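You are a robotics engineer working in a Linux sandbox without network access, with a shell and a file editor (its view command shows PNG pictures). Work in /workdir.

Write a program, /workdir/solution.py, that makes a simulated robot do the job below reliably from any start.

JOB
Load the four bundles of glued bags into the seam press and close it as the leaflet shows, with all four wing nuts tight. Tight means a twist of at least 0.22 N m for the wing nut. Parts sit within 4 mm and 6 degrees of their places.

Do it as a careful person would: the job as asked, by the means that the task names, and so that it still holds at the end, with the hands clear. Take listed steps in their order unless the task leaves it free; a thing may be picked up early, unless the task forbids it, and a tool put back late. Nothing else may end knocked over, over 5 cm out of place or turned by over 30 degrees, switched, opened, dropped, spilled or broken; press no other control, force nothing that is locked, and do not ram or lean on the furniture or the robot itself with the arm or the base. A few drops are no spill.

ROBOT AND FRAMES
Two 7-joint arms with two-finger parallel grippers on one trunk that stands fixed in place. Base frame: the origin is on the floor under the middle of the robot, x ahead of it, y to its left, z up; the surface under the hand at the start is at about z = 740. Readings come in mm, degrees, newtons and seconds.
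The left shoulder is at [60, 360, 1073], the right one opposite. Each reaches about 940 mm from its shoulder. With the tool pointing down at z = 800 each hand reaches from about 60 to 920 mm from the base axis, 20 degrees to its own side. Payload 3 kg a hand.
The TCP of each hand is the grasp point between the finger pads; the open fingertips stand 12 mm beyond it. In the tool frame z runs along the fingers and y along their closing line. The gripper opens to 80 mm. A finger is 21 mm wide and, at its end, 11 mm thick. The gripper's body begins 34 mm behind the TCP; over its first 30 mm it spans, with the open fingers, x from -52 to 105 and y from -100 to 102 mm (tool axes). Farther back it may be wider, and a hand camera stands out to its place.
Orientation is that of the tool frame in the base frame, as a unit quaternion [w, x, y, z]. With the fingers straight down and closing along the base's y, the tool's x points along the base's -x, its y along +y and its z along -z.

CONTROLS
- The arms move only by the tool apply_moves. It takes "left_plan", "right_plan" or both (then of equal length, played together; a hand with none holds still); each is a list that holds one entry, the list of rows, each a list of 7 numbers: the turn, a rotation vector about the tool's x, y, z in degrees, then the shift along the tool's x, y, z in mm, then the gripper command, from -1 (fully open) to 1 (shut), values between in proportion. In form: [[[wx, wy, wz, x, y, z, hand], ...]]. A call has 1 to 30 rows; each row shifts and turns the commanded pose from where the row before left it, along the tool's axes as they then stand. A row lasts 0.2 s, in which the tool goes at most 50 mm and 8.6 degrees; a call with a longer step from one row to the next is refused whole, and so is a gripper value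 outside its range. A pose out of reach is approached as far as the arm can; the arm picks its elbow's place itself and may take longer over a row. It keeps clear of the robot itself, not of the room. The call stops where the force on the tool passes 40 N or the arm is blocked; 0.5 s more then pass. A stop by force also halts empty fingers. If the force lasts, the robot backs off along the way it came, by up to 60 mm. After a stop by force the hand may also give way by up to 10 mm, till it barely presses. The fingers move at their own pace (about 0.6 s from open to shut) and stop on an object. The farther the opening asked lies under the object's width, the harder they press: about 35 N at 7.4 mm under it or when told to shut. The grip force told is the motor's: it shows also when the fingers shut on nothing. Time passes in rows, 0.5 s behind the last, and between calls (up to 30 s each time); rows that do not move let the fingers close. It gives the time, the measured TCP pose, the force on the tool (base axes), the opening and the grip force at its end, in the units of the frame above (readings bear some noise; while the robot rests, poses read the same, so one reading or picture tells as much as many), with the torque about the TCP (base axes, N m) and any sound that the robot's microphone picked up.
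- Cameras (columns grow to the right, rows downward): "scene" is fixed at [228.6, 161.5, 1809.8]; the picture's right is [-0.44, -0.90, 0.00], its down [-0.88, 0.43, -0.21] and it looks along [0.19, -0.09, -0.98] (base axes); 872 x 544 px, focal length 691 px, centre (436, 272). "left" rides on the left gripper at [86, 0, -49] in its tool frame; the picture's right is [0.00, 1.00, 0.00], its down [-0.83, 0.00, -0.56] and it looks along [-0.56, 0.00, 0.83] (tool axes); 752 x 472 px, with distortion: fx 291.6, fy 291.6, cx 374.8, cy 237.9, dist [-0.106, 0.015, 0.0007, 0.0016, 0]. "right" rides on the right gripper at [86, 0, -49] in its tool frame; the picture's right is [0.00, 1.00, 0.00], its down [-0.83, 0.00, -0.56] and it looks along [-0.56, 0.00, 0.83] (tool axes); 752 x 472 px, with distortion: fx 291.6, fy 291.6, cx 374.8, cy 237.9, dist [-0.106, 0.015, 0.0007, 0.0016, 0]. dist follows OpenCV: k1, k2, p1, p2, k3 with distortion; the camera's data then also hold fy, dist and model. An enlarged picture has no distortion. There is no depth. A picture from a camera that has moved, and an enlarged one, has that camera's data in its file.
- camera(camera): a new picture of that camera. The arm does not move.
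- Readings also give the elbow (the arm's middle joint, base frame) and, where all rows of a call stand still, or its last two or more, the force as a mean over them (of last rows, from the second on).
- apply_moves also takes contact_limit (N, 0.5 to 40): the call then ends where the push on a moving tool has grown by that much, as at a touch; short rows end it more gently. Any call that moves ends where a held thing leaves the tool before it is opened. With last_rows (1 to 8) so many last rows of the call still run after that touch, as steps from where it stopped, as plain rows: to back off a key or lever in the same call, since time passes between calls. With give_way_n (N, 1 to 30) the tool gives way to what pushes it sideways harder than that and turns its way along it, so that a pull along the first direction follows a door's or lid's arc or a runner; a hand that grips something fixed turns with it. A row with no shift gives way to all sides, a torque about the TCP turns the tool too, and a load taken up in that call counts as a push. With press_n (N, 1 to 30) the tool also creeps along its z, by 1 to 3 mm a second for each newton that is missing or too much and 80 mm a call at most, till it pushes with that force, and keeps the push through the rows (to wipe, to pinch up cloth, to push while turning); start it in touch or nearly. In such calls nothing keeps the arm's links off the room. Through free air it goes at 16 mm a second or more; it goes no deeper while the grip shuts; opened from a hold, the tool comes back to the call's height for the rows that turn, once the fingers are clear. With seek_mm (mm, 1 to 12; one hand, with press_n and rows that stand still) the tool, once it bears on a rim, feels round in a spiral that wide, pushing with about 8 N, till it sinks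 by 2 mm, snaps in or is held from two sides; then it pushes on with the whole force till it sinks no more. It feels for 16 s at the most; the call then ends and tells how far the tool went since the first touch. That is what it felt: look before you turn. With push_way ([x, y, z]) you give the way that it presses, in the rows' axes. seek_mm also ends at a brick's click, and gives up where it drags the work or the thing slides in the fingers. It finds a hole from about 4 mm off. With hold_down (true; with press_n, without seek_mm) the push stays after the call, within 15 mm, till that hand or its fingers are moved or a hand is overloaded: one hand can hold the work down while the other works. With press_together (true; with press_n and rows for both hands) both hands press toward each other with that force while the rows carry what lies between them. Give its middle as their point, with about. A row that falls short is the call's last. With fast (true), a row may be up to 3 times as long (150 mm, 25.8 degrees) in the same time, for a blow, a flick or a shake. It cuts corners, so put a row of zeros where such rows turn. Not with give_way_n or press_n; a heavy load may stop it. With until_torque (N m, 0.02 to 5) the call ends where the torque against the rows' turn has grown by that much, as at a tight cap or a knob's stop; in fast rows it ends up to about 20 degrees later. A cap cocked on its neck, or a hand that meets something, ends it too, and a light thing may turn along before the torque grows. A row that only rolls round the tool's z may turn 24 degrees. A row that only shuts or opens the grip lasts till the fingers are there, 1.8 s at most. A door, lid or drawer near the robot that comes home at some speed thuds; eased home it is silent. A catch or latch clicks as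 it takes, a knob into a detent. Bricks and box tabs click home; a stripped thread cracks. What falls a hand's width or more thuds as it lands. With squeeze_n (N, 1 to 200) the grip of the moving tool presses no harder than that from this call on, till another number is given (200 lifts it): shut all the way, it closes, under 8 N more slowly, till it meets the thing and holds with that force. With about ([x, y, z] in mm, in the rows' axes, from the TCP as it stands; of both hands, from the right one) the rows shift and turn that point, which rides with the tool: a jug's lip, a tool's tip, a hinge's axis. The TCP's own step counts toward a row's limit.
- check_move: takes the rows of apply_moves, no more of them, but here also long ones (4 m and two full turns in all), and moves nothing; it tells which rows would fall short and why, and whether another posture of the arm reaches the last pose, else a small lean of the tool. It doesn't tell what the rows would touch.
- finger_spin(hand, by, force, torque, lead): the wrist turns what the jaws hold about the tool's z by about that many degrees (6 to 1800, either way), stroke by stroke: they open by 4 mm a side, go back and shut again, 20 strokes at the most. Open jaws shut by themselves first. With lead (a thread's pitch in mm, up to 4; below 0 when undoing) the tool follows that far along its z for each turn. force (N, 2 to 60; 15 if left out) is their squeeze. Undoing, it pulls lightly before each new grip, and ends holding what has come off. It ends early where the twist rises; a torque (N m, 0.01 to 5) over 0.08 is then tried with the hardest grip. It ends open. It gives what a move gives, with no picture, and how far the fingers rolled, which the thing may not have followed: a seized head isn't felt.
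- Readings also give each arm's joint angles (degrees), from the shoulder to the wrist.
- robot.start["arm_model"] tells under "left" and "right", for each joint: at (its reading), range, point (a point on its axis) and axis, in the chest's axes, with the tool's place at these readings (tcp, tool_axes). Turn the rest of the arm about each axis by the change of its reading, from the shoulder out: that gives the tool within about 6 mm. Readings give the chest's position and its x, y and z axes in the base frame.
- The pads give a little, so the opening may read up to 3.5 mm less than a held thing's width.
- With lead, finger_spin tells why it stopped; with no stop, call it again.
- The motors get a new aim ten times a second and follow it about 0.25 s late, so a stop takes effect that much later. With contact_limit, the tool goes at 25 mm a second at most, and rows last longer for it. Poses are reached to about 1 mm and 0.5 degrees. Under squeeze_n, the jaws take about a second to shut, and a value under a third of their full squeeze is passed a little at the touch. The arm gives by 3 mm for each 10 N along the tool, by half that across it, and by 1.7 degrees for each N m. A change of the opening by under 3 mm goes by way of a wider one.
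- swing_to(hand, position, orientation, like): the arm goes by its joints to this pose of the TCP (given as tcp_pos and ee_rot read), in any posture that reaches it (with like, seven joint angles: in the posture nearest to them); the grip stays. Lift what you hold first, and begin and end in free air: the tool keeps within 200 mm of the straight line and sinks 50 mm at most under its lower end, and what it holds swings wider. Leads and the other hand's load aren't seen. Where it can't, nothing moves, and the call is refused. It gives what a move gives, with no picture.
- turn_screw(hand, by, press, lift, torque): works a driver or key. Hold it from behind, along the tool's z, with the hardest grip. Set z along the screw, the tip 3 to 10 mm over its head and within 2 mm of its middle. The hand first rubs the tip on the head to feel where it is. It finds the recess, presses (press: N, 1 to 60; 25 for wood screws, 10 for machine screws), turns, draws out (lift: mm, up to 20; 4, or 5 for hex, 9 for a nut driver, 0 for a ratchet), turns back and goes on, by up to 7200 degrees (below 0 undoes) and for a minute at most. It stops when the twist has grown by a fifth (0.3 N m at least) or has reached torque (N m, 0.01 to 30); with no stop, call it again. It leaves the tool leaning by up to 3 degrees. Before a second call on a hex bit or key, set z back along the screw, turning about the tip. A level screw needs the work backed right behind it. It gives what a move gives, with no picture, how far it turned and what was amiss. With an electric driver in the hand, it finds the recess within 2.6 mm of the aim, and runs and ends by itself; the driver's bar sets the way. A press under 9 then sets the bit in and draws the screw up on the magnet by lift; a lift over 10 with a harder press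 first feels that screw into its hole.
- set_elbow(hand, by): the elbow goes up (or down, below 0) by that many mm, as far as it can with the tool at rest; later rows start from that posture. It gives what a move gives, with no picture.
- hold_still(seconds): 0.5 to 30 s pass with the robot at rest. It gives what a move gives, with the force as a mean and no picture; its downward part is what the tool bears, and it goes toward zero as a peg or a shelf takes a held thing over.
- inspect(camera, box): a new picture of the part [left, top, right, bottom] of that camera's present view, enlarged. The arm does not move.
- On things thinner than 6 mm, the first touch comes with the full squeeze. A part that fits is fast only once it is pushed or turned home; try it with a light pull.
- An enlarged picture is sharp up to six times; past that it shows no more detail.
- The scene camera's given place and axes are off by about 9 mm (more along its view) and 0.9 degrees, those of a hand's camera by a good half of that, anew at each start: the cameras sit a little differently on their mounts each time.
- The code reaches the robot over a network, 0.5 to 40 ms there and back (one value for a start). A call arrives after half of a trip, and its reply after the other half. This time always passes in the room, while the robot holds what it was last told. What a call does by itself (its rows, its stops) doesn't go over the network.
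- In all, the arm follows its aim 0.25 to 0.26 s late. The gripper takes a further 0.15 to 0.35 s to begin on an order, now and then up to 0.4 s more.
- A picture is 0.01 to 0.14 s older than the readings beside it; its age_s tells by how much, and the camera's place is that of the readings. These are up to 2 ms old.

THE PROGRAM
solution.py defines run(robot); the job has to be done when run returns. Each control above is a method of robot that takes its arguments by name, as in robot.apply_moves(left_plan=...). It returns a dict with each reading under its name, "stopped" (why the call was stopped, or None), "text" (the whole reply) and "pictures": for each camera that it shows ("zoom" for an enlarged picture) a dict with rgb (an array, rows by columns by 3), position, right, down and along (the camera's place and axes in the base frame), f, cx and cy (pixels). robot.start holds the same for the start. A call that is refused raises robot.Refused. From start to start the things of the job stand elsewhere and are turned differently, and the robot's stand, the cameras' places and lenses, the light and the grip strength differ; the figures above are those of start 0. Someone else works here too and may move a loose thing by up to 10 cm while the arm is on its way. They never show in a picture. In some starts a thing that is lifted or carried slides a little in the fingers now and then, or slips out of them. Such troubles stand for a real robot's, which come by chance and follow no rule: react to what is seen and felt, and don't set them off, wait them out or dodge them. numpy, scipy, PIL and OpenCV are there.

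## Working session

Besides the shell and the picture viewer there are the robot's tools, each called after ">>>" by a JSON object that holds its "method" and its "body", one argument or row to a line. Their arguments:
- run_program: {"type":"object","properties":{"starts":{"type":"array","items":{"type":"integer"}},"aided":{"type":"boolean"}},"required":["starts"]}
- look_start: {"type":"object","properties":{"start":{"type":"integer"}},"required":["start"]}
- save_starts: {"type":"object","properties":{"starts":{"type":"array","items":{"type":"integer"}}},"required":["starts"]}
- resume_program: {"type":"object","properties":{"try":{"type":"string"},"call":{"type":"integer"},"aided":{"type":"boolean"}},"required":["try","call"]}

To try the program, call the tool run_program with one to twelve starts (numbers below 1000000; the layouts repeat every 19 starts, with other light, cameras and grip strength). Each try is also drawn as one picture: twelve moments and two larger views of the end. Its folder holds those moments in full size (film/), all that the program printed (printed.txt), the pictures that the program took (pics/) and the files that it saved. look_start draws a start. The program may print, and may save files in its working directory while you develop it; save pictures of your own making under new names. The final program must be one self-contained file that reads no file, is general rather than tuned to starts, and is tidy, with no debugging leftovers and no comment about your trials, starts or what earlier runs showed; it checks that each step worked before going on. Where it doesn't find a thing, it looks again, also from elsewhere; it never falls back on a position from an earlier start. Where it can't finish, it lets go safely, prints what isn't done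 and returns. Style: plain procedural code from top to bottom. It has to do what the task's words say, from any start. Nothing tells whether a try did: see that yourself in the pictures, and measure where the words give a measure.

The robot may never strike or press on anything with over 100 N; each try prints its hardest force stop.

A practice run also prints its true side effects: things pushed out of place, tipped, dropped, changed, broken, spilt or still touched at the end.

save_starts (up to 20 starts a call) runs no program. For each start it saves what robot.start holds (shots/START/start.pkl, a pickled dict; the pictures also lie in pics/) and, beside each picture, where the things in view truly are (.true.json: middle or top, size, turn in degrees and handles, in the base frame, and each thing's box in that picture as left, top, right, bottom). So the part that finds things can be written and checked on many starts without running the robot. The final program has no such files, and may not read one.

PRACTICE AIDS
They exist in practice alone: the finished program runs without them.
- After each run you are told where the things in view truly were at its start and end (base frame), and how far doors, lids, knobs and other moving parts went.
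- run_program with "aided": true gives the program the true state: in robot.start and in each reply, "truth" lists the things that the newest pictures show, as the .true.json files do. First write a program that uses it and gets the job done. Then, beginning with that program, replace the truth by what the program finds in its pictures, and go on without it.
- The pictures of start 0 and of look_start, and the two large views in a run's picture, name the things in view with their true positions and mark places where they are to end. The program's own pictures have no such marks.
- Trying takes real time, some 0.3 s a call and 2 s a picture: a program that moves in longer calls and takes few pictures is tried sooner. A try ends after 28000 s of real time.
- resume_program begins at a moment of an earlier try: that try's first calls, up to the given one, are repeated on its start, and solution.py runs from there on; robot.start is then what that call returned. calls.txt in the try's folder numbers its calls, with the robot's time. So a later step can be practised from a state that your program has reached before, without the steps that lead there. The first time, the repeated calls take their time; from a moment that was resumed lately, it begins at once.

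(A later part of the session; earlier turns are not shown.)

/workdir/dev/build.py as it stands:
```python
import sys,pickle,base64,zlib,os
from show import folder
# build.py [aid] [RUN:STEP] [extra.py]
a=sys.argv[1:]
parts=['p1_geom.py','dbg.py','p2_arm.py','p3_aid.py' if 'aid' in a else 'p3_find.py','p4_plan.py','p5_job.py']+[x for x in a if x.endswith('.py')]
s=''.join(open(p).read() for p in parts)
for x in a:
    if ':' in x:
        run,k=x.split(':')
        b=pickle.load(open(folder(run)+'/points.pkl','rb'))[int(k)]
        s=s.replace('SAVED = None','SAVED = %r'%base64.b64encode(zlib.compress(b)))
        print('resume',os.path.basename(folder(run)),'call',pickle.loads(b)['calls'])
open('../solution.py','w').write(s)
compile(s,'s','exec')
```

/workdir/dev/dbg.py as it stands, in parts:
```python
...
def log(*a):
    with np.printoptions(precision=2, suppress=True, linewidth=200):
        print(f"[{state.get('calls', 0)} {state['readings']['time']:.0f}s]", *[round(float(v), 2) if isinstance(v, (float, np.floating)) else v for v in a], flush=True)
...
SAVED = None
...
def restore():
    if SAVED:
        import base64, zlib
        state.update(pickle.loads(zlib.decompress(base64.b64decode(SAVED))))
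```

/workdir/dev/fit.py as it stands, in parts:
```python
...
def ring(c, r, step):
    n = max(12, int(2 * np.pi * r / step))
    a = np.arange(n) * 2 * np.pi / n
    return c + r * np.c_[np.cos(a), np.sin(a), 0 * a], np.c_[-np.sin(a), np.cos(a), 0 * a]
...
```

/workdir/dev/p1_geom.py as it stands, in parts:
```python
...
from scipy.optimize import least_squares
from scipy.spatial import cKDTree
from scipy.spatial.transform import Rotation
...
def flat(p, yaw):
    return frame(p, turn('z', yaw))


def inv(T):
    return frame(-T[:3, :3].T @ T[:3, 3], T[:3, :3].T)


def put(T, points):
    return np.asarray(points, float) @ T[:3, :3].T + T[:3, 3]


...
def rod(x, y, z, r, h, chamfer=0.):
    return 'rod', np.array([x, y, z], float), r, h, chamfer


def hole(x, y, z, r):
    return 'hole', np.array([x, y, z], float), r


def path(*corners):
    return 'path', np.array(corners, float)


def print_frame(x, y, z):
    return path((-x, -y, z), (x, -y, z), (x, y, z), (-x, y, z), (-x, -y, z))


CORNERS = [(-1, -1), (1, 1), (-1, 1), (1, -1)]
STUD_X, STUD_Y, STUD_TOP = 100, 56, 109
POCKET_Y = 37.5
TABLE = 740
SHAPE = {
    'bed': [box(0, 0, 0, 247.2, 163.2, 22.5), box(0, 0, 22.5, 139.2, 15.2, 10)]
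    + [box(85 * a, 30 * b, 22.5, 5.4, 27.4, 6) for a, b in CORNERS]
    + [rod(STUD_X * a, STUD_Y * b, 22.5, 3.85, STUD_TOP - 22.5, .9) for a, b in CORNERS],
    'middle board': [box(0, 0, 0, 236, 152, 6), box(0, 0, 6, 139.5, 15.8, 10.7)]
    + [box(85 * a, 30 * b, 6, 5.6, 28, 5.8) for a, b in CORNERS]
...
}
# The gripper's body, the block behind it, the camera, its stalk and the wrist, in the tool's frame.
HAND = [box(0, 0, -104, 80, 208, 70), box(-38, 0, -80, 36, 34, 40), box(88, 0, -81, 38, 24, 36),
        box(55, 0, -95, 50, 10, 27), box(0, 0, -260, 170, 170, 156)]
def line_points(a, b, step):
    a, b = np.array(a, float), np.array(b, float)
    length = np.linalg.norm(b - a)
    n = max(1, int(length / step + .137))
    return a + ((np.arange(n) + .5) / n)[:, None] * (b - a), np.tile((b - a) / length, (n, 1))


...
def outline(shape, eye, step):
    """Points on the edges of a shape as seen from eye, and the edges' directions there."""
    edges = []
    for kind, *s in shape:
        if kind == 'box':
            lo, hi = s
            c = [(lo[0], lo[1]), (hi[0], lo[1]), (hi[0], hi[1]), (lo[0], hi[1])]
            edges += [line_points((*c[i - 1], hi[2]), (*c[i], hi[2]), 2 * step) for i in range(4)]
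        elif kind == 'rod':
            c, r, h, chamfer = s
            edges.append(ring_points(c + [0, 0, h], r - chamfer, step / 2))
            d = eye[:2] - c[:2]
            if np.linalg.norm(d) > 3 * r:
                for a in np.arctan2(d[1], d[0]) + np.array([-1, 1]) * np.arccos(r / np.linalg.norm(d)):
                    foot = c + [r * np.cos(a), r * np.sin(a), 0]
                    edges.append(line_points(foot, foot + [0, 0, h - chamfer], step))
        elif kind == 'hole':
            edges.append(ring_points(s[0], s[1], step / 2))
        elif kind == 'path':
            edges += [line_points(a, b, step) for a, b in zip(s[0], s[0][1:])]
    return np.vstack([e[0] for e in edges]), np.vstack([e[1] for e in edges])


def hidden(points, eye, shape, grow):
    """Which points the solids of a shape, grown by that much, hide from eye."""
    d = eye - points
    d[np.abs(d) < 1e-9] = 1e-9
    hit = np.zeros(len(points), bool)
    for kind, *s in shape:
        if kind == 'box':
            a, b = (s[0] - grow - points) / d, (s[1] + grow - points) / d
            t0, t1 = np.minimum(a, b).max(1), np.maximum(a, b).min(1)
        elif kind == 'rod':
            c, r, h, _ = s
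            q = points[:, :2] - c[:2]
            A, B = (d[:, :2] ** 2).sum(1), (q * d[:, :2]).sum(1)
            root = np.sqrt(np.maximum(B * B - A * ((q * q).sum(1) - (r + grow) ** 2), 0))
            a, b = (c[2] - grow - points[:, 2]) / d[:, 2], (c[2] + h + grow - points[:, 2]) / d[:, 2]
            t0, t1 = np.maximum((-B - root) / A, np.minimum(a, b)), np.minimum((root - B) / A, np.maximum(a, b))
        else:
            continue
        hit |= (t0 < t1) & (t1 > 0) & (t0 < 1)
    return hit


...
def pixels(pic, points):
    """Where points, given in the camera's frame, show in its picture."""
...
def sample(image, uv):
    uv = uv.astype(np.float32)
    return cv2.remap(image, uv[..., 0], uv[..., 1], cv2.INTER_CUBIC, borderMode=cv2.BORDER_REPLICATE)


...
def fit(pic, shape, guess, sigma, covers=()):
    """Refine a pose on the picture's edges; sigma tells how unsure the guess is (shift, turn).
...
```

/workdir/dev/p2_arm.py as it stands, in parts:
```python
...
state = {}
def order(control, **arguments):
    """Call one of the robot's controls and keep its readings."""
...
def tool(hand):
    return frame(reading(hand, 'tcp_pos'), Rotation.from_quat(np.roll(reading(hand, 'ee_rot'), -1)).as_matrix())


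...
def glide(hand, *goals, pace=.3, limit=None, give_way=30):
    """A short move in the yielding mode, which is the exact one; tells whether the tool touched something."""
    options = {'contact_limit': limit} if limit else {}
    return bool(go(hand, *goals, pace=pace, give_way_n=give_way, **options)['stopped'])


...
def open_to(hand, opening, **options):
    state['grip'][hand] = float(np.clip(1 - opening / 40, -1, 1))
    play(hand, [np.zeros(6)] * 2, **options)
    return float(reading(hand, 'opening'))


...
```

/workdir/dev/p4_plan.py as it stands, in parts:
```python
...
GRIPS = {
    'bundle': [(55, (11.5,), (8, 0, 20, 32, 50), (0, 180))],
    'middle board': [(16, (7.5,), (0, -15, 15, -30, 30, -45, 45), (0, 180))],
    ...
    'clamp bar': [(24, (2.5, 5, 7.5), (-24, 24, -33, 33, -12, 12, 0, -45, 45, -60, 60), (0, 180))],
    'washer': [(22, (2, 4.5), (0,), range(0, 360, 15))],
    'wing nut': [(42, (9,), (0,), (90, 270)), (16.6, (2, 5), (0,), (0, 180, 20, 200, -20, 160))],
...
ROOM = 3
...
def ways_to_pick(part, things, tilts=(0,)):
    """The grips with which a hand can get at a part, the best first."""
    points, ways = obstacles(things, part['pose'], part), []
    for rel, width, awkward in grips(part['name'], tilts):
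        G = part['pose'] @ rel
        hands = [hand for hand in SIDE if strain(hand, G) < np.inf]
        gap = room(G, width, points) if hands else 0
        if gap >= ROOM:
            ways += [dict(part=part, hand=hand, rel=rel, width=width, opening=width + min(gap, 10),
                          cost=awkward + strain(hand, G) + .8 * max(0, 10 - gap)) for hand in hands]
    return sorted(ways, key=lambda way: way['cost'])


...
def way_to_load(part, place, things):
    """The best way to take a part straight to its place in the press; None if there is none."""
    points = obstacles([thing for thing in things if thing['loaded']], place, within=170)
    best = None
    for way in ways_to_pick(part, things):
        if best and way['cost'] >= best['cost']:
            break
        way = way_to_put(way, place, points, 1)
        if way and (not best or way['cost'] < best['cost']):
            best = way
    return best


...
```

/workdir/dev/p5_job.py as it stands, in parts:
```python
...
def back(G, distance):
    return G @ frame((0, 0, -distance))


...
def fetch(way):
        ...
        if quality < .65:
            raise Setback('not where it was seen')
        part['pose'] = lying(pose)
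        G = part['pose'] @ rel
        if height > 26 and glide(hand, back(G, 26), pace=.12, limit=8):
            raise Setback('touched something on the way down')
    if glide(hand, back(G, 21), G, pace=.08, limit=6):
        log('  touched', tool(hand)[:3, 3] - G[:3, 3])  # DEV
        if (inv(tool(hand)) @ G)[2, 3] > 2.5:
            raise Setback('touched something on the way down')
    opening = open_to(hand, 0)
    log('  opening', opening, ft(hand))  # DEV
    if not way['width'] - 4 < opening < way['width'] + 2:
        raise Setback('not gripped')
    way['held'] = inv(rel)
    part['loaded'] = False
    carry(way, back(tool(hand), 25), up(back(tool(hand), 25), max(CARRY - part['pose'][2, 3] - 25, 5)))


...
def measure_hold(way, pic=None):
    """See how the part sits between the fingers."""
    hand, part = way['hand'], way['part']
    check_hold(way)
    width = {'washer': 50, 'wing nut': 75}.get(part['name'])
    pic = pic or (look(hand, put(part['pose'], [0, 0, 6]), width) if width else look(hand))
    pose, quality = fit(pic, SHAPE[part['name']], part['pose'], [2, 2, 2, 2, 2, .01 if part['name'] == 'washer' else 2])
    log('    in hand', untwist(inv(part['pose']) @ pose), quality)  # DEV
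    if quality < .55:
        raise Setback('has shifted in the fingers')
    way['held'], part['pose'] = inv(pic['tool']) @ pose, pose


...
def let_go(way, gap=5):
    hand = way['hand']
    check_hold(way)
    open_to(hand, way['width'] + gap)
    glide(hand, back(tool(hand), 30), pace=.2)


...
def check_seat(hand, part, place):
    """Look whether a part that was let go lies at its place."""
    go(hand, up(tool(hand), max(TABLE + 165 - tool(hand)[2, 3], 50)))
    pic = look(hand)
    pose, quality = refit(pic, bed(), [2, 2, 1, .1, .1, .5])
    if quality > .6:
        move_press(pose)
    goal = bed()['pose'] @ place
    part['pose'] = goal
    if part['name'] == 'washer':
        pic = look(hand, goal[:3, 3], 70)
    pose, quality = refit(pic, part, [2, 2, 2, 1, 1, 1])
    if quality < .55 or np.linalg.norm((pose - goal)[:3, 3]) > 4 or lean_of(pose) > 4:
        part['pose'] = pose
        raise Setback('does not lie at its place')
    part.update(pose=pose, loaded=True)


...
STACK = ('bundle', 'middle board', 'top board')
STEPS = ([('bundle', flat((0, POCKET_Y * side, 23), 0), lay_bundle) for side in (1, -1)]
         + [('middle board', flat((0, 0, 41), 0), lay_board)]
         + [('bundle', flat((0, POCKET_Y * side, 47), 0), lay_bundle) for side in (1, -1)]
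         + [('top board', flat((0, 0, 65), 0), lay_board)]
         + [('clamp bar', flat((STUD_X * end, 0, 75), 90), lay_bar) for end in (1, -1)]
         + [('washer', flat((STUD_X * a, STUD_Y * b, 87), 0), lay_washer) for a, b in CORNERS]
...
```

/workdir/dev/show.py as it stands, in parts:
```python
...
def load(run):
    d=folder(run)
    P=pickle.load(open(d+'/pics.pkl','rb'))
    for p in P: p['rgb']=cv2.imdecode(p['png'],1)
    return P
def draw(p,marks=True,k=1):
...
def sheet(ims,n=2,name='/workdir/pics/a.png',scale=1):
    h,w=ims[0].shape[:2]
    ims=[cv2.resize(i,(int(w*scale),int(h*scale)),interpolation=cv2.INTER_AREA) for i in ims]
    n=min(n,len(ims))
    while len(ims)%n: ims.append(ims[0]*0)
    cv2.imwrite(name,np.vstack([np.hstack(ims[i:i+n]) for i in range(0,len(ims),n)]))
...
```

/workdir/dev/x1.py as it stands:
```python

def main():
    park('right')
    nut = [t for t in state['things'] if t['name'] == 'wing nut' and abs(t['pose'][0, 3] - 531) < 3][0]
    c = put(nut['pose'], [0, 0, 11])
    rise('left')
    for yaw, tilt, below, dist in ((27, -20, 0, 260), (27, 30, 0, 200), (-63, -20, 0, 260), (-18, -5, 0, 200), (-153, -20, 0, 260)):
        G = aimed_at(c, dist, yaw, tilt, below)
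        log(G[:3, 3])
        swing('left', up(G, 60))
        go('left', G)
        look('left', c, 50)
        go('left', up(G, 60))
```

>>> {"method": "resume_program", "body": {
  "try": "017_start0",
  "call": 40,
  "aided": true
}}

```text
start 0: the program crashed; ended at 52 s after 0 calls; force stops 0; side effects: none; picture: runs/018_start0/film.png
truly, at the start (base frame, mm): press bed middle [400.0, 74.0, 794.0], turned -89.0 degrees; glued sleeve bundle middle [327.0, -224.0, 749.0], turned 99.0 degrees; glued sleeve bundle middle [410.0, -185.0, 749.0], turned -90.0 degrees; thin middle board middle [352.0, 367.0, 748.0], turned -91.0 degrees; glued sleeve bundle middle [482.0, -154.0, 749.0], turned -90.0 degrees; glued sleeve bundle middle [576.0, -181.0, 749.0], turned -90.0 degrees; green top board middle [562.0, 428.0, 756.0], turned -98.0 degrees; clamp bar middle [513.0, 90.0, 746.0], turned 0.0 degrees; clamp bar middle [586.0, -10.0, 746.0], turned 21.0 degrees; thick washer middle [655.0, 36.0, 744.0], turned -62.0 degrees; thick washer middle [630.0, 179.0, 744.0], turned -171.0 degrees; thick washer middle [289.0, -89.0, 744.0], turned -67.0 degrees; thick washer middle [662.0, 231.0, 744.0], turned 87.0 degrees; wing nut middle [531.0, 228.0, 751.0], turned 117.0 degrees; wing nut middle [572.0, 157.0, 751.0], turned 147.0 degrees; wing nut middle [269.0, 88.0, 751.0], turned 80.0 degrees
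truly, at the end (base frame, mm): press bed middle [400.0, 74.0, 794.0], turned -89.0 degrees; glued sleeve bundle middle [327.0, -224.0, 749.0], turned 99.0 degrees; glued sleeve bundle middle [410.0, -185.0, 749.0], turned -90.0 degrees; thin middle board middle [352.0, 367.0, 748.0], turned -91.0 degrees; glued sleeve bundle middle [482.0, -154.0, 749.0], turned -90.0 degrees; glued sleeve bundle middle [576.0, -181.0, 749.0], turned -90.0 degrees; green top board middle [562.0, 428.0, 756.0], turned -98.0 degrees; clamp bar middle [513.0, 90.0, 746.0], turned 0.0 degrees; clamp bar middle [586.0, -10.0, 746.0], turned 21.0 degrees; thick washer middle [655.0, 36.0, 744.0], turned -62.0 degrees; thick washer middle [630.0, 179.0, 744.0], turned -171.0 degrees; thick washer middle [289.0, -89.0, 744.0], turned -67.0 degrees; thick washer middle [662.0, 231.0, 744.0], turned 87.0 degrees; wing nut middle [531.0, 228.0, 751.0], turned 117.0 degrees; wing nut middle [572.0, 157.0, 751.0], turned 147.0 degrees; wing nut middle [269.0, 88.0, 751.0], turned 80.0 degrees
real 27.703598499298096
Traceback (most recent call last):
  File "solution.py", line 981, in run
    main()
    ~~~~^^
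  File "solution.py", line 986, in main
    park('right')
    ~~~~^^^^^^^^^
  File "solution.py", line 663, in park
    if np.linalg.norm(tool(hand)[:3, 3] - p) > 20:
                      ~~~~^^^^^^
  File "solution.py", line 354, in tool
    return frame(reading(hand, 'tcp_pos'), Rotation.from_quat(np.roll(reading(hand, 'ee_rot'), -1)).as_matrix())
                 ~~~~~~~^^^^^^^^^^^^^^^^^
  File "solution.py", line 350, in reading
    return np.array(state['readings'][hand + '_' + name], float)
                    ~~~~~~~~~~~~~~~~~^^^^^^^^^^^^^^^^^^^
KeyError: 'right_tcp_pos'
```

```bash
cd /workdir/dev
python - <<'E'
s=open('dbg.py').read()
s=s.replace("""        state.update(pickle.loads(zlib.decompress(base64.b64decode(SAVED))))""","""        state.update(pickle.loads(zlib.decompress(base64.b64decode(SAVED))))
        order('hold_still', seconds=.5)""")
open('dbg.py','w').write(s)
E
python build.py aid 17:0 x1.py
```

```text
resume 017_start0 call 40
```

>>> {"method": "resume_program", "body": {
  "try": "017_start0",
  "call": 40,
  "aided": true
}}

```text
start 0: the program ran to its end; ended at 96 s after 28 calls; force stops 0; side effects: none; picture: runs/019_start0/film.png
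truly, at the start (base frame, mm): press bed middle [400.0, 74.0, 794.0], turned -89.0 degrees; glued sleeve bundle middle [327.0, -224.0, 749.0], turned 99.0 degrees; glued sleeve bundle middle [410.0, -185.0, 749.0], turned -90.0 degrees; thin middle board middle [352.0, 367.0, 748.0], turned -91.0 degrees; glued sleeve bundle middle [482.0, -154.0, 749.0], turned -90.0 degrees; glued sleeve bundle middle [576.0, -181.0, 749.0], turned -90.0 degrees; green top board middle [562.0, 428.0, 756.0], turned -98.0 degrees; clamp bar middle [513.0, 90.0, 746.0], turned 0.0 degrees; clamp bar middle [586.0, -10.0, 746.0], turned 21.0 degrees; thick washer middle [655.0, 36.0, 744.0], turned -62.0 degrees; thick washer middle [630.0, 179.0, 744.0], turned -171.0 degrees; thick washer middle [289.0, -89.0, 744.0], turned -67.0 degrees; thick washer middle [662.0, 231.0, 744.0], turned 87.0 degrees; wing nut middle [531.0, 228.0, 751.0], turned 117.0 degrees; wing nut middle [572.0, 157.0, 751.0], turned 147.0 degrees; wing nut middle [269.0, 88.0, 751.0], turned 80.0 degrees
truly, at the end (base frame, mm): press bed middle [400.0, 74.0, 794.0], turned -89.0 degrees; glued sleeve bundle middle [327.0, -224.0, 749.0], turned 99.0 degrees; glued sleeve bundle middle [410.0, -185.0, 749.0], turned -90.0 degrees; thin middle board middle [352.0, 367.0, 748.0], turned -91.0 degrees; glued sleeve bundle middle [482.0, -154.0, 749.0], turned -90.0 degrees; glued sleeve bundle middle [576.0, -181.0, 749.0], turned -90.0 degrees; green top board middle [562.0, 428.0, 756.0], turned -98.0 degrees; clamp bar middle [513.0, 90.0, 746.0], turned 0.0 degrees; clamp bar middle [586.0, -10.0, 746.0], turned 21.0 degrees; thick washer middle [655.0, 36.0, 744.0], turned -62.0 degrees; thick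 washer middle [630.0, 179.0, 744.0], turned -171.0 degrees; thick washer middle [289.0, -89.0, 744.0], turned -67.0 degrees; thick washer middle [662.0, 231.0, 744.0], turned 87.0 degrees; wing nut middle [531.0, 228.0, 751.0], turned 117.0 degrees; wing nut middle [572.0, 157.0, 751.0], turned 147.0 degrees; wing nut middle [269.0, 88.0, 751.0], turned 80.0 degrees
[43 57s] [429.99 176.53 886.39]
[48 67s] [562.41 244.01 865.03]
[53 73s] [479.53 329.01 886.39]
[58 81s] [496.27 239.29 864.63]
[63 88s] [632.01 279.47 886.39]
real 28.535508632659912
```

```bash
cd /workdir/dev; python show.py 19
```

```text
[47, 52, 57, 62, 67]
```

View /workdir/pics/a.png

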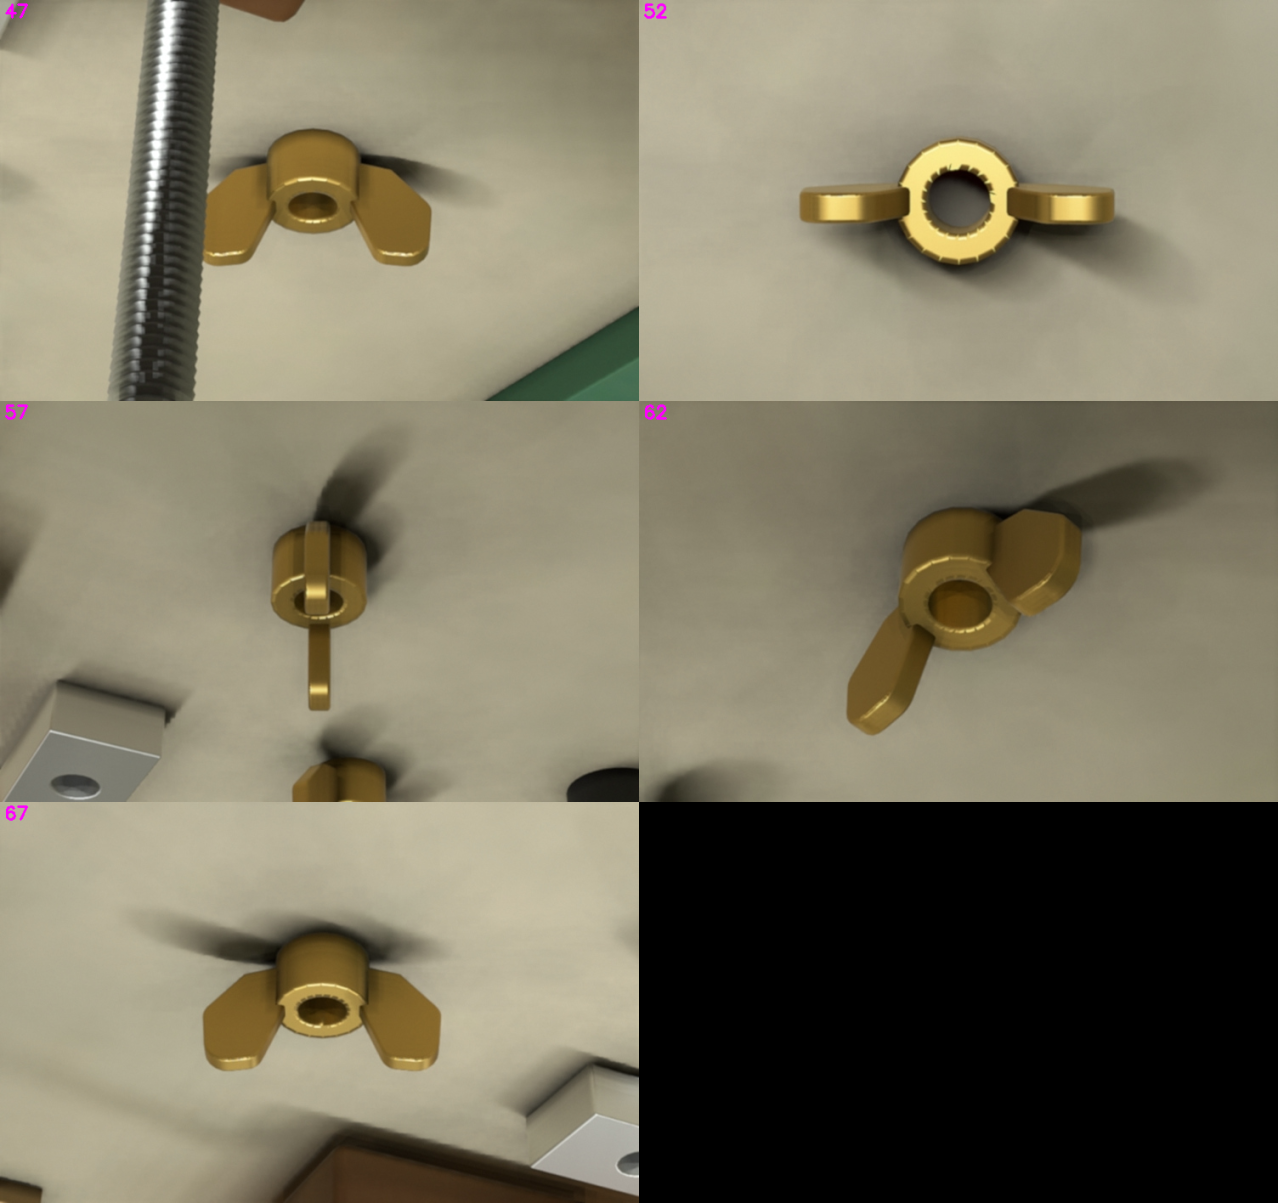

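```bash
cd /workdir/dev; export OMP_NUM_THREADS=1
python - <<'E'
s=open('p1_geom.py').read()
s=s.replace('''def hole(x, y, z, r):
    return 'hole', np.array([x, y, z], float), r
''','''def ring(x, y, z, r):
    return 'ring', np.array([x, y, z], float), r


def plate(corners, thickness):
    """A convex outline in the x-z plane, that thick along y."""
    faces = [np.array([(x, y, z) for x, z in corners], float) for y in (-thickness / 2, thickness / 2)]
    return 'plate', faces, np.unique(ConvexHull(np.vstack(faces)).equations.round(6), axis=0)
''')
s=s.replace("hole(","ring(").replace("kind == 'hole'","kind == 'ring'").replace("import cKDTree","import ConvexHull, cKDTree")
s=s.replace('''def print_frame(x, y, z):
    return path((-x, -y, z), (x, -y, z), (x, y, z), (-x, y, z), (-x, -y, z))


''','')
s=s.replace('''        elif kind == 'path':
            edges +=''','''        elif kind == 'plate':
            edges += [line_points(a, b, step) for face in s[0] for a, b in zip(face, face[1:])]
        elif kind == 'path':
            edges +=''')
s=s.replace('''        else:
            continue
        hit |=''','''        elif kind == 'plate':
            slope = d @ s[1][:, :3].T + 1e-12
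            t = (grow - s[1][:, 3] - points @ s[1][:, :3].T) / slope
            t0, t1 = np.where(slope < 0, t, -np.inf).max(1), np.where(slope > 0, t, np.inf).min(1)
        else:
            continue
        hit |=''')
open('p1_geom.py','w').write(s)
E
cat > nutfit.py <<'E'
from p1_geom import *
from show import *
import pickle
P=load(19)+[p for p in load(17) if p['call'] in (158,186,188)]
def shape(v):
    R,H,r,t=v[:4]; c=v[4:].reshape(-1,2)
    return [rod(0,0,0,R,H),ring(0,0,H,r),ring(0,0,.3,R)]+[plate(c*[a,1],t) for a in (-1,1)]
v=np.array([8.3,11,4.3,3.9, 8,2, 14.5,3, 21,11, 21,19, 18.5,23, 13,23, 7,11.])
T=[flat((531,228,740),117)]*5+[flat((269,88,740),80)]*3
def score(v,T):
    S=shape(v); tot=0
    for p,W in zip(P,T):
        eye=put(inv(W),p['camera'][:3,3]); pts,al=outline(S,eye,.5)
        ok=~hidden(pts,eye,S,-.2); pts=pts[ok]; al=al[ok]
        M=inv(p['camera'])@W
        uv=pixels(p,put(M,pts)); t=pixels(p,put(M,pts+.1*al))-uv; L=np.linalg.norm(t,axis=1); n=t[:,::-1]*[1,-1]/L[:,None]
        a=sample(p['s2'],(uv+1.5*n)[None])[0]-sample(p['s2'],(uv-1.5*n)[None])[0]
        tot+=(np.minimum(np.linalg.norm(a,axis=1),.35)).mean()
    return tot
for p in P: p['s2']=cv2.GaussianBlur(np.log(p['rgb'].astype(np.float32)+40),(0,0),1.2)
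for it in range(4):
    r=[fit(p,shape(v),W,[2,2,1.5,.3,.3,2] if it==0 else [.5,.5,1,.3,.3,1]) for p,W in zip(P,T)]
    T=[x[0] for x in r]; print([round(x[1],2) for x in r],[round(W[2,3],1) for W in T])
    for step in (.6,.3,.1):
      for i in range(len(v)):
        if i==4: continue
        c=[v+step*k*np.eye(len(v))[i] for k in (0,-1,1)]
        v=c[int(np.argmax([score(x,T) for x in c]))]
    print(v.round(1))
for p,W in zip(P,T): p['marks']=[]; print(fit(p,shape(v),W,[.5,.5,1,.3,.3,1])[1])
sheet([draw(p,k=2)[150:800,350:1150] for p in P],3,scale=.7)
E
python nutfit.py
```

```text
[np.float64(0.58), np.float64(0.62), np.float64(0.85), np.float64(0.66), np.float64(0.6), np.float64(0.73), np.float64(0.76), np.float64(0.71)] [np.float64(741.8), np.float64(740.5), np.float64(741.7), np.float64(741.1), np.float64(740.1), np.float64(741.9), np.float64(742.6), np.float64(742.1)]
[ 8.3 11.   4.4  3.9  8.   2.2 13.5  3.9 20.5 12.  20.4 18.9 17.9 22.5
 12.  22.3  7.3 11.9]
[np.float64(0.62), np.float64(0.66), np.float64(0.86), np.float64(0.71), np.float64(0.63), np.float64(0.85), np.float64(0.89), np.float64(0.77)] [np.float64(742.0), np.float64(739.9), np.float64(741.8), np.float64(740.9), np.float64(740.1), np.float64(742.1), np.float64(742.8), np.float64(742.1)]
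[ 8.3 11.   4.4  3.8  8.   2.7 13.5  4.2 20.7 12.  20.3 18.8 18.3 21.8
 11.4 22.3  7.4 12.2]
[np.float64(0.66), np.float64(0.66), np.float64(0.84), np.float64(0.74), np.float64(0.66), np.float64(0.92), np.float64(0.94), np.float64(0.76)] [np.float64(741.9), np.float64(739.8), np.float64(742.0), np.float64(740.8), np.float64(740.0), np.float64(742.3), np.float64(743.0), np.float64(742.2)]
[ 8.3 11.   4.4  3.7  8.   2.4 13.6  4.2 20.7 11.9 20.3 18.8 18.3 21.8
 11.3 22.2  7.3 12.6]
[np.float64(0.68), np.float64(0.62), np.float64(0.81), np.float64(0.74), np.float64(0.7), np.float64(0.92), np.float64(0.93), np.float64(0.8)] [np.float64(741.9), np.float64(739.5), np.float64(742.1), np.float64(740.8), np.float64(740.0), np.float64(742.4), np.float64(743.1), np.float64(742.2)]
[ 8.3 11.   4.4  3.7  8.   2.5 13.8  4.2 20.7 11.9 20.2 19.1 18.4 21.9
 11.2 22.1  7.3 12.6]
0.7034990791896869
0.6205357142857143
0.8009868421052632
0.7364341085271318
0.6983240223463687
0.9260969976905312
0.9359267734553776
0.7680311890838206
```

View /workdir/pics/a.png

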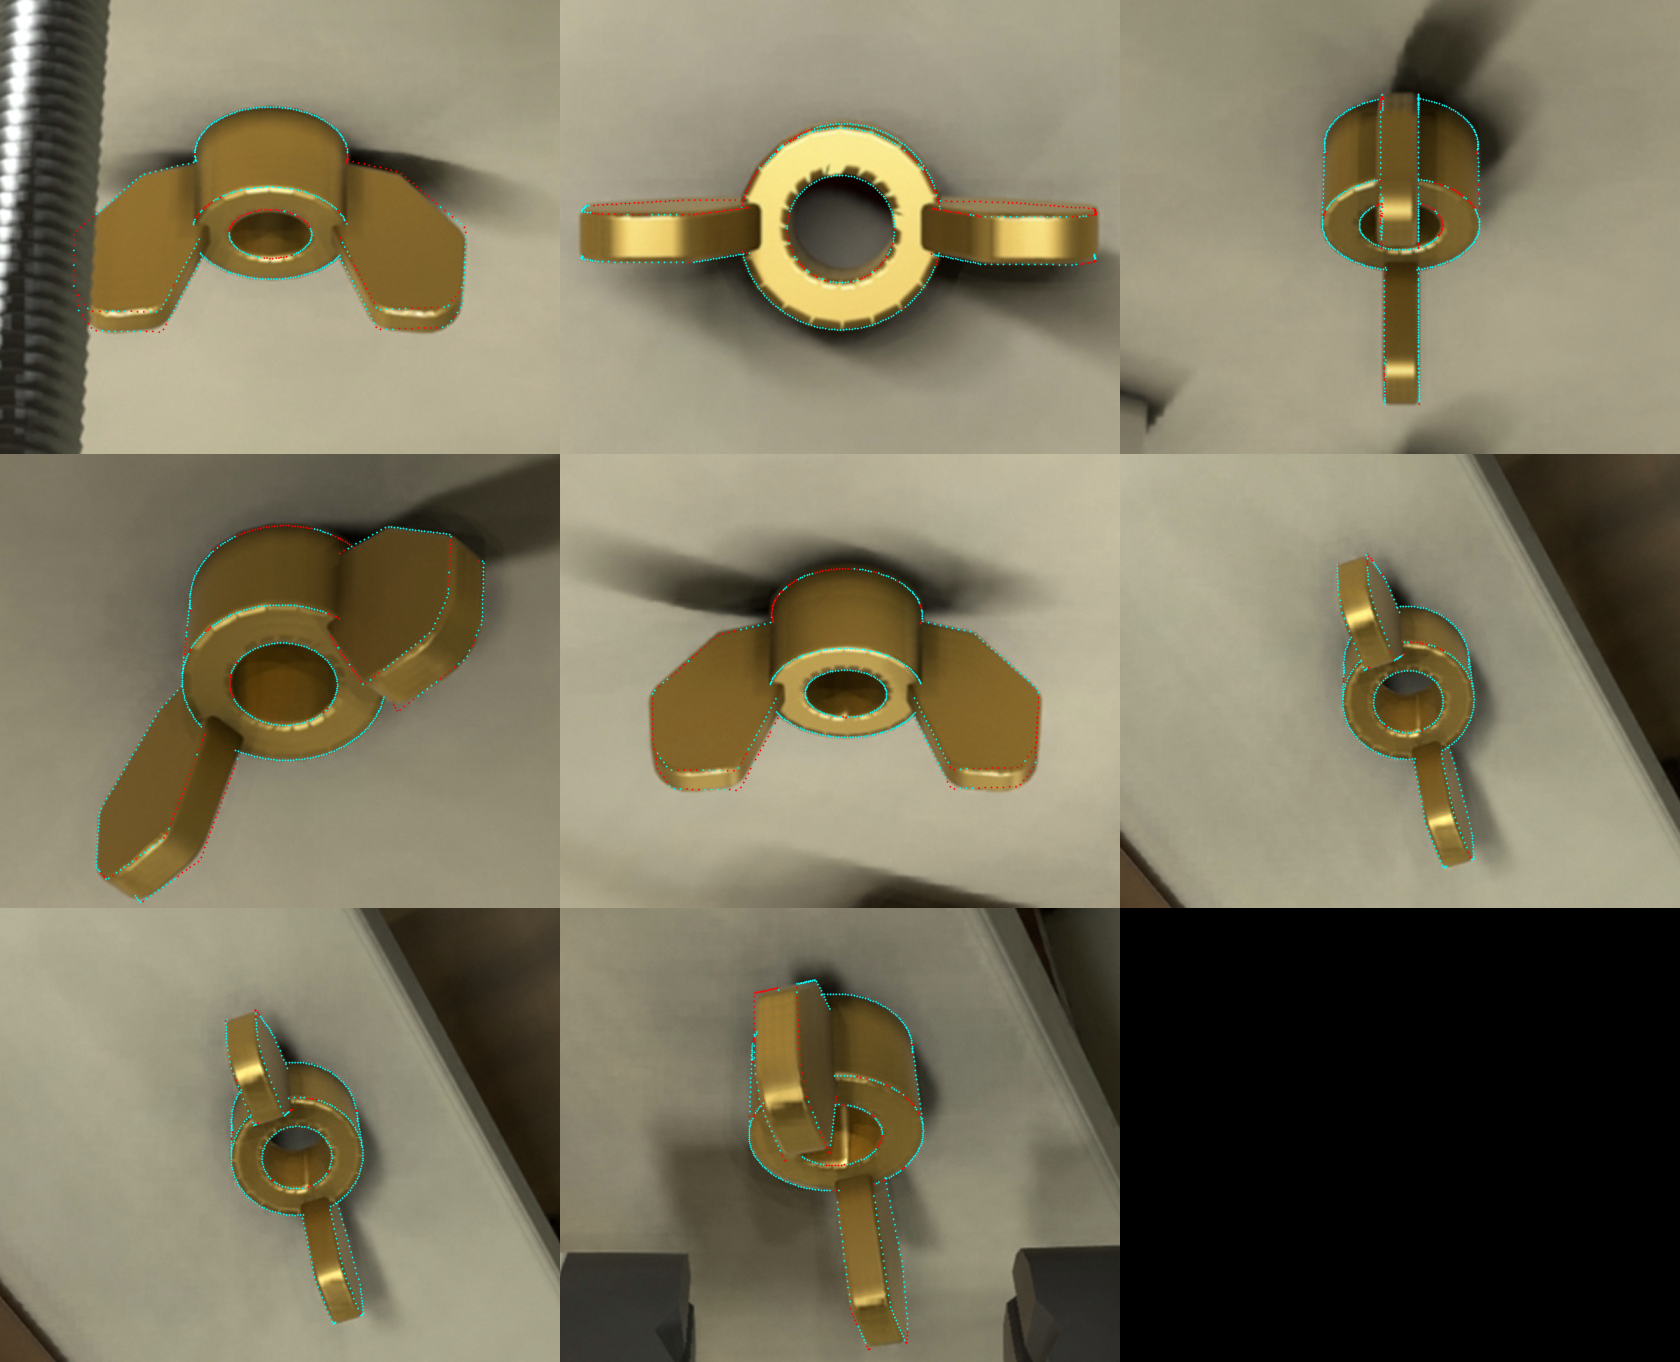

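```bash
cd /workdir/dev; export OMP_NUM_THREADS=1
python - <<'E'
import re
s=open('p1_geom.py').read()
a=s.index("    'washer': ["); b=s.index("}\n# The gripper")
s=s[:a]+"""    'washer': [rod(0, 0, 0, 11, 9), ring(0, 0, 9, 4.6), ring(0, 0, .3, 11)],
    'wing nut': [rod(0, 0, 0, 8.4, 11.1), ring(0, 0, 11.1, 4.4), ring(0, 0, .3, 8.4)]
    + [plate([(a * x, z) for x, z in WING], 3.8) for a in (-1, 1)],
"""+s[b:]
s=s.replace("TABLE = 740\n","TABLE = 740\nWING = [(8, 2.5), (13.9, 4.2), (20.9, 12), (20.5, 19.3), (18.2, 22.3), (12.2, 22.4), (7.1, 12.1)]\n")
s=s.replace('''def path(*corners):
    return 'path', np.array(corners, float)


''','').replace('''        elif kind == 'path':
            edges += [line_points(a, b, step) for a, b in zip(s[0], s[0][1:])]
''','')
open('p1_geom.py','w').write(s)
s=open('p4_plan.py').read()
s=s.replace("""        elif kind == 'path':
            points.append(s[0])""","""        elif kind == 'plate':
            points += s[0]""")
s=s.replace(".8 * max(0, 10 - gap)",".15 * max(0, 10 - gap) ** 2")
s=s.replace("opening=width + min(gap, 10)","opening=width + min(gap, 10)").replace("if gap >= ROOM:","if gap >= ROOM + part.get('caution', 0):")
s=s.replace("'bundle': [(55, (11.5,),","'bundle': [(55, (12,),")
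s=s.replace("points, 1)","points, .5)")
open('p4_plan.py','w').write(s)
s=open('p5_job.py').read()
for a,b in (("side, 23)","side, 24)"),("(0, 0, 41)","(0, 0, 42)"),("side, 47)","side, 48)"),("(0, 0, 65)","(0, 0, 66)"),("0, 75), 90","0, 76), 90"),("b, 87)","b, 88)"),("b, 96)","b, 97)")):
    assert a in s; s=s.replace(a,b)
s=s.replace("    part.update(pose=pose, loaded=True)","    part['loaded'] = True")
s=s.replace("""    pose, quality = fit(pic, SHAPE[part['name']], part['pose'], [2, 2, 2, 2, 2, .01 if part['name'] == 'washer' else 2])
""","""    across = np.abs(way['held'][1, :3])
    sigma = np.r_[2 - 1.6 * across, .5 + 1.5 * across]
    if part['name'] == 'washer':
        sigma[5] = .01
    pose, quality = fit(pic, SHAPE[part['name']], part['pose'], sigma)
""")
s=s.replace("""    open_to(hand, way['width'] + gap)
""","""    state['grip'][hand] = 1 - (way['width'] + gap) / 40
    glide(hand, back(tool(hand), 1))
    open_to(hand, way['width'] + gap)
""")
s=s.replace("""        if (inv(tool(hand)) @ G)[2, 3] > 2.5:
""","""        if (inv(tool(hand)) @ G)[2, 3] > 2.5:
            part['caution'] = part.get('caution', 0) + 1.5
""")
open('p5_job.py','w').write(s)
E
python build.py aid 17:0
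```

```text
resume 017_start0 call 40
```

>>> {"method": "resume_program", "body": {
  "try": "017_start0",
  "call": 40,
  "aided": true
}}

```text
start 0: the program ran to its end; ended at 641 s after 339 calls; force stops 0; side effects: none; picture: runs/020_start0/film.png
truly, at the start (base frame, mm): press bed middle [400.0, 74.0, 794.0], turned -89.0 degrees; glued sleeve bundle middle [327.0, -224.0, 749.0], turned 99.0 degrees; glued sleeve bundle middle [410.0, -185.0, 749.0], turned -90.0 degrees; thin middle board middle [352.0, 367.0, 748.0], turned -91.0 degrees; glued sleeve bundle middle [482.0, -154.0, 749.0], turned -90.0 degrees; glued sleeve bundle middle [576.0, -181.0, 749.0], turned -90.0 degrees; green top board middle [562.0, 428.0, 756.0], turned -98.0 degrees; clamp bar middle [513.0, 90.0, 746.0], turned 0.0 degrees; clamp bar middle [586.0, -10.0, 746.0], turned 21.0 degrees; thick washer middle [655.0, 36.0, 744.0], turned -62.0 degrees; thick washer middle [630.0, 179.0, 744.0], turned -171.0 degrees; thick washer middle [289.0, -89.0, 744.0], turned -67.0 degrees; thick washer middle [662.0, 231.0, 744.0], turned 87.0 degrees; wing nut middle [531.0, 228.0, 751.0], turned 117.0 degrees; wing nut middle [572.0, 157.0, 751.0], turned 147.0 degrees; wing nut middle [269.0, 88.0, 751.0], turned 80.0 degrees
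truly, at the end (base frame, mm): press bed middle [400.0, 74.0, 794.0], turned -89.0 degrees; thin middle board middle [401.0, 74.0, 790.0], turned -89.0 degrees; green top board middle [400.0, 74.0, 822.0], turned -89.0 degrees; clamp bar middle [403.0, -26.0, 824.0], turned -89.0 degrees; clamp bar middle [398.0, 175.0, 824.0], turned 91.0 degrees; thick washer middle [655.0, 36.0, 744.0], turned -62.0 degrees; thick washer middle [630.0, 179.0, 744.0], turned -171.0 degrees; thick washer middle [289.0, -89.0, 744.0], turned -67.0 degrees; thick washer middle [662.0, 231.0, 744.0], turned 87.0 degrees; wing nut middle [531.0, 228.0, 751.0], turned 117.0 degrees; wing nut middle [572.0, 157.0, 751.0], turned 147.0 degrees; wing nut middle [340.0, -121.0, 751.0], turned 80.0 degrees; wing nut middle [679.0, -152.0, 751.0], turned 163.0 degrees
] search washer [array([655.,  36., 740.])]
[296 499s] FETCH washer right [655.  36. 740.] rel [ 0.  0. 14.] 88.0 0.0 open 32 cost 0.02
[302 509s]     fit right washer [-0.69 -0.58 -1.   -0.01 -0.12  0.  ] 0.96
[303 514s]     * apply_moves ['stopped in row 20 (right hand): touch']
washer touched something on the way down
[303 514s] SETBACK washer touched something on the way down
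[311 525s] search washer [array([655.,  36., 740.])]
[311 525s] FETCH washer right [655.  36. 740.] rel [ 0.  0. 14.] 88.0 0.0 open 32 cost 0.02
[317 535s]     fit right washer [-0.4   0.01  0.92  0.01 -0.12 -0.  ] 0.97
[319 540s]     fit right washer [ 0.26  1.06 -1.87  0.   -0.04  0.  ] 0.89
[320 542s]     * apply_moves ['stopped in row 8 (right hand): touch']
[320 542s]   touched [-1.18  0.58 18.65]
washer touched something on the way down
[320 542s] SETBACK washer touched something on the way down
[328 553s] search washer [array([655.,  36., 740.])]
[328 553s] FETCH washer right [655.  36. 740.] rel [ 0.  0. 14.] 88.0 0.0 open 32 cost 0.02
[334 563s]     fit right washer [-0.89 -0.13  0.37 -0.04 -0.16  0.  ] 0.97
[336 568s]     fit right washer [ 0.53 -0.34 -0.33 -0.    0.01 -0.  ] 0.9
[337 571s]     * apply_moves ['stopped in row 10 (right hand): touch']
[337 571s]   touched [-0.02  1.91 12.27]
washer touched something on the way down
[337 571s] SETBACK washer touched something on the way down
[345 582s] search washer [array([655.,  36., 740.])]
[345 582s] FETCH washer right [655.  36. 740.] rel [ 0.  0. 14.] 88.0 0.0 open 32 cost 0.02
[351 592s]     fit right washer [-0.72 -1.44 -0.44 -0.02 -0.15  0.  ] 0.96
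[353 597s]     fit right washer [ 0.98  1.57  0.43  0.01  0.03 -0.  ] 0.91
[354 600s]     * apply_moves ['stopped in row 12 (right hand): touch']
[354 600s]   touched [0.06 2.57 7.21]
washer touched something on the way down
[354 600s] SETBACK washer touched something on the way down
[362 611s] search washer [array([655.,  36., 740.])]
[362 611s] FETCH washer right [655.  36. 740.] rel [ 0.  0. 14.] 88.0 0.0 open 32 cost 0.02
[368 621s]     fit right washer [-1.6   0.32 -0.73 -0.02 -0.18  0.  ] 0.97
[370 626s]     fit right washer [-0.06 -1.08  0.2   0.02  0.01  0.  ] 0.91
[371 630s]     * apply_moves ['stopped in row 12 (right hand): touch']
[371 630s]   touched [3.55 0.89 4.14]
washer touched something on the way down
[371 630s] SETBACK washer touched something on the way down
[379 641s] search washer [array([655.,  36., 740.])]
Not done: washer
real 432.2024555206299
```

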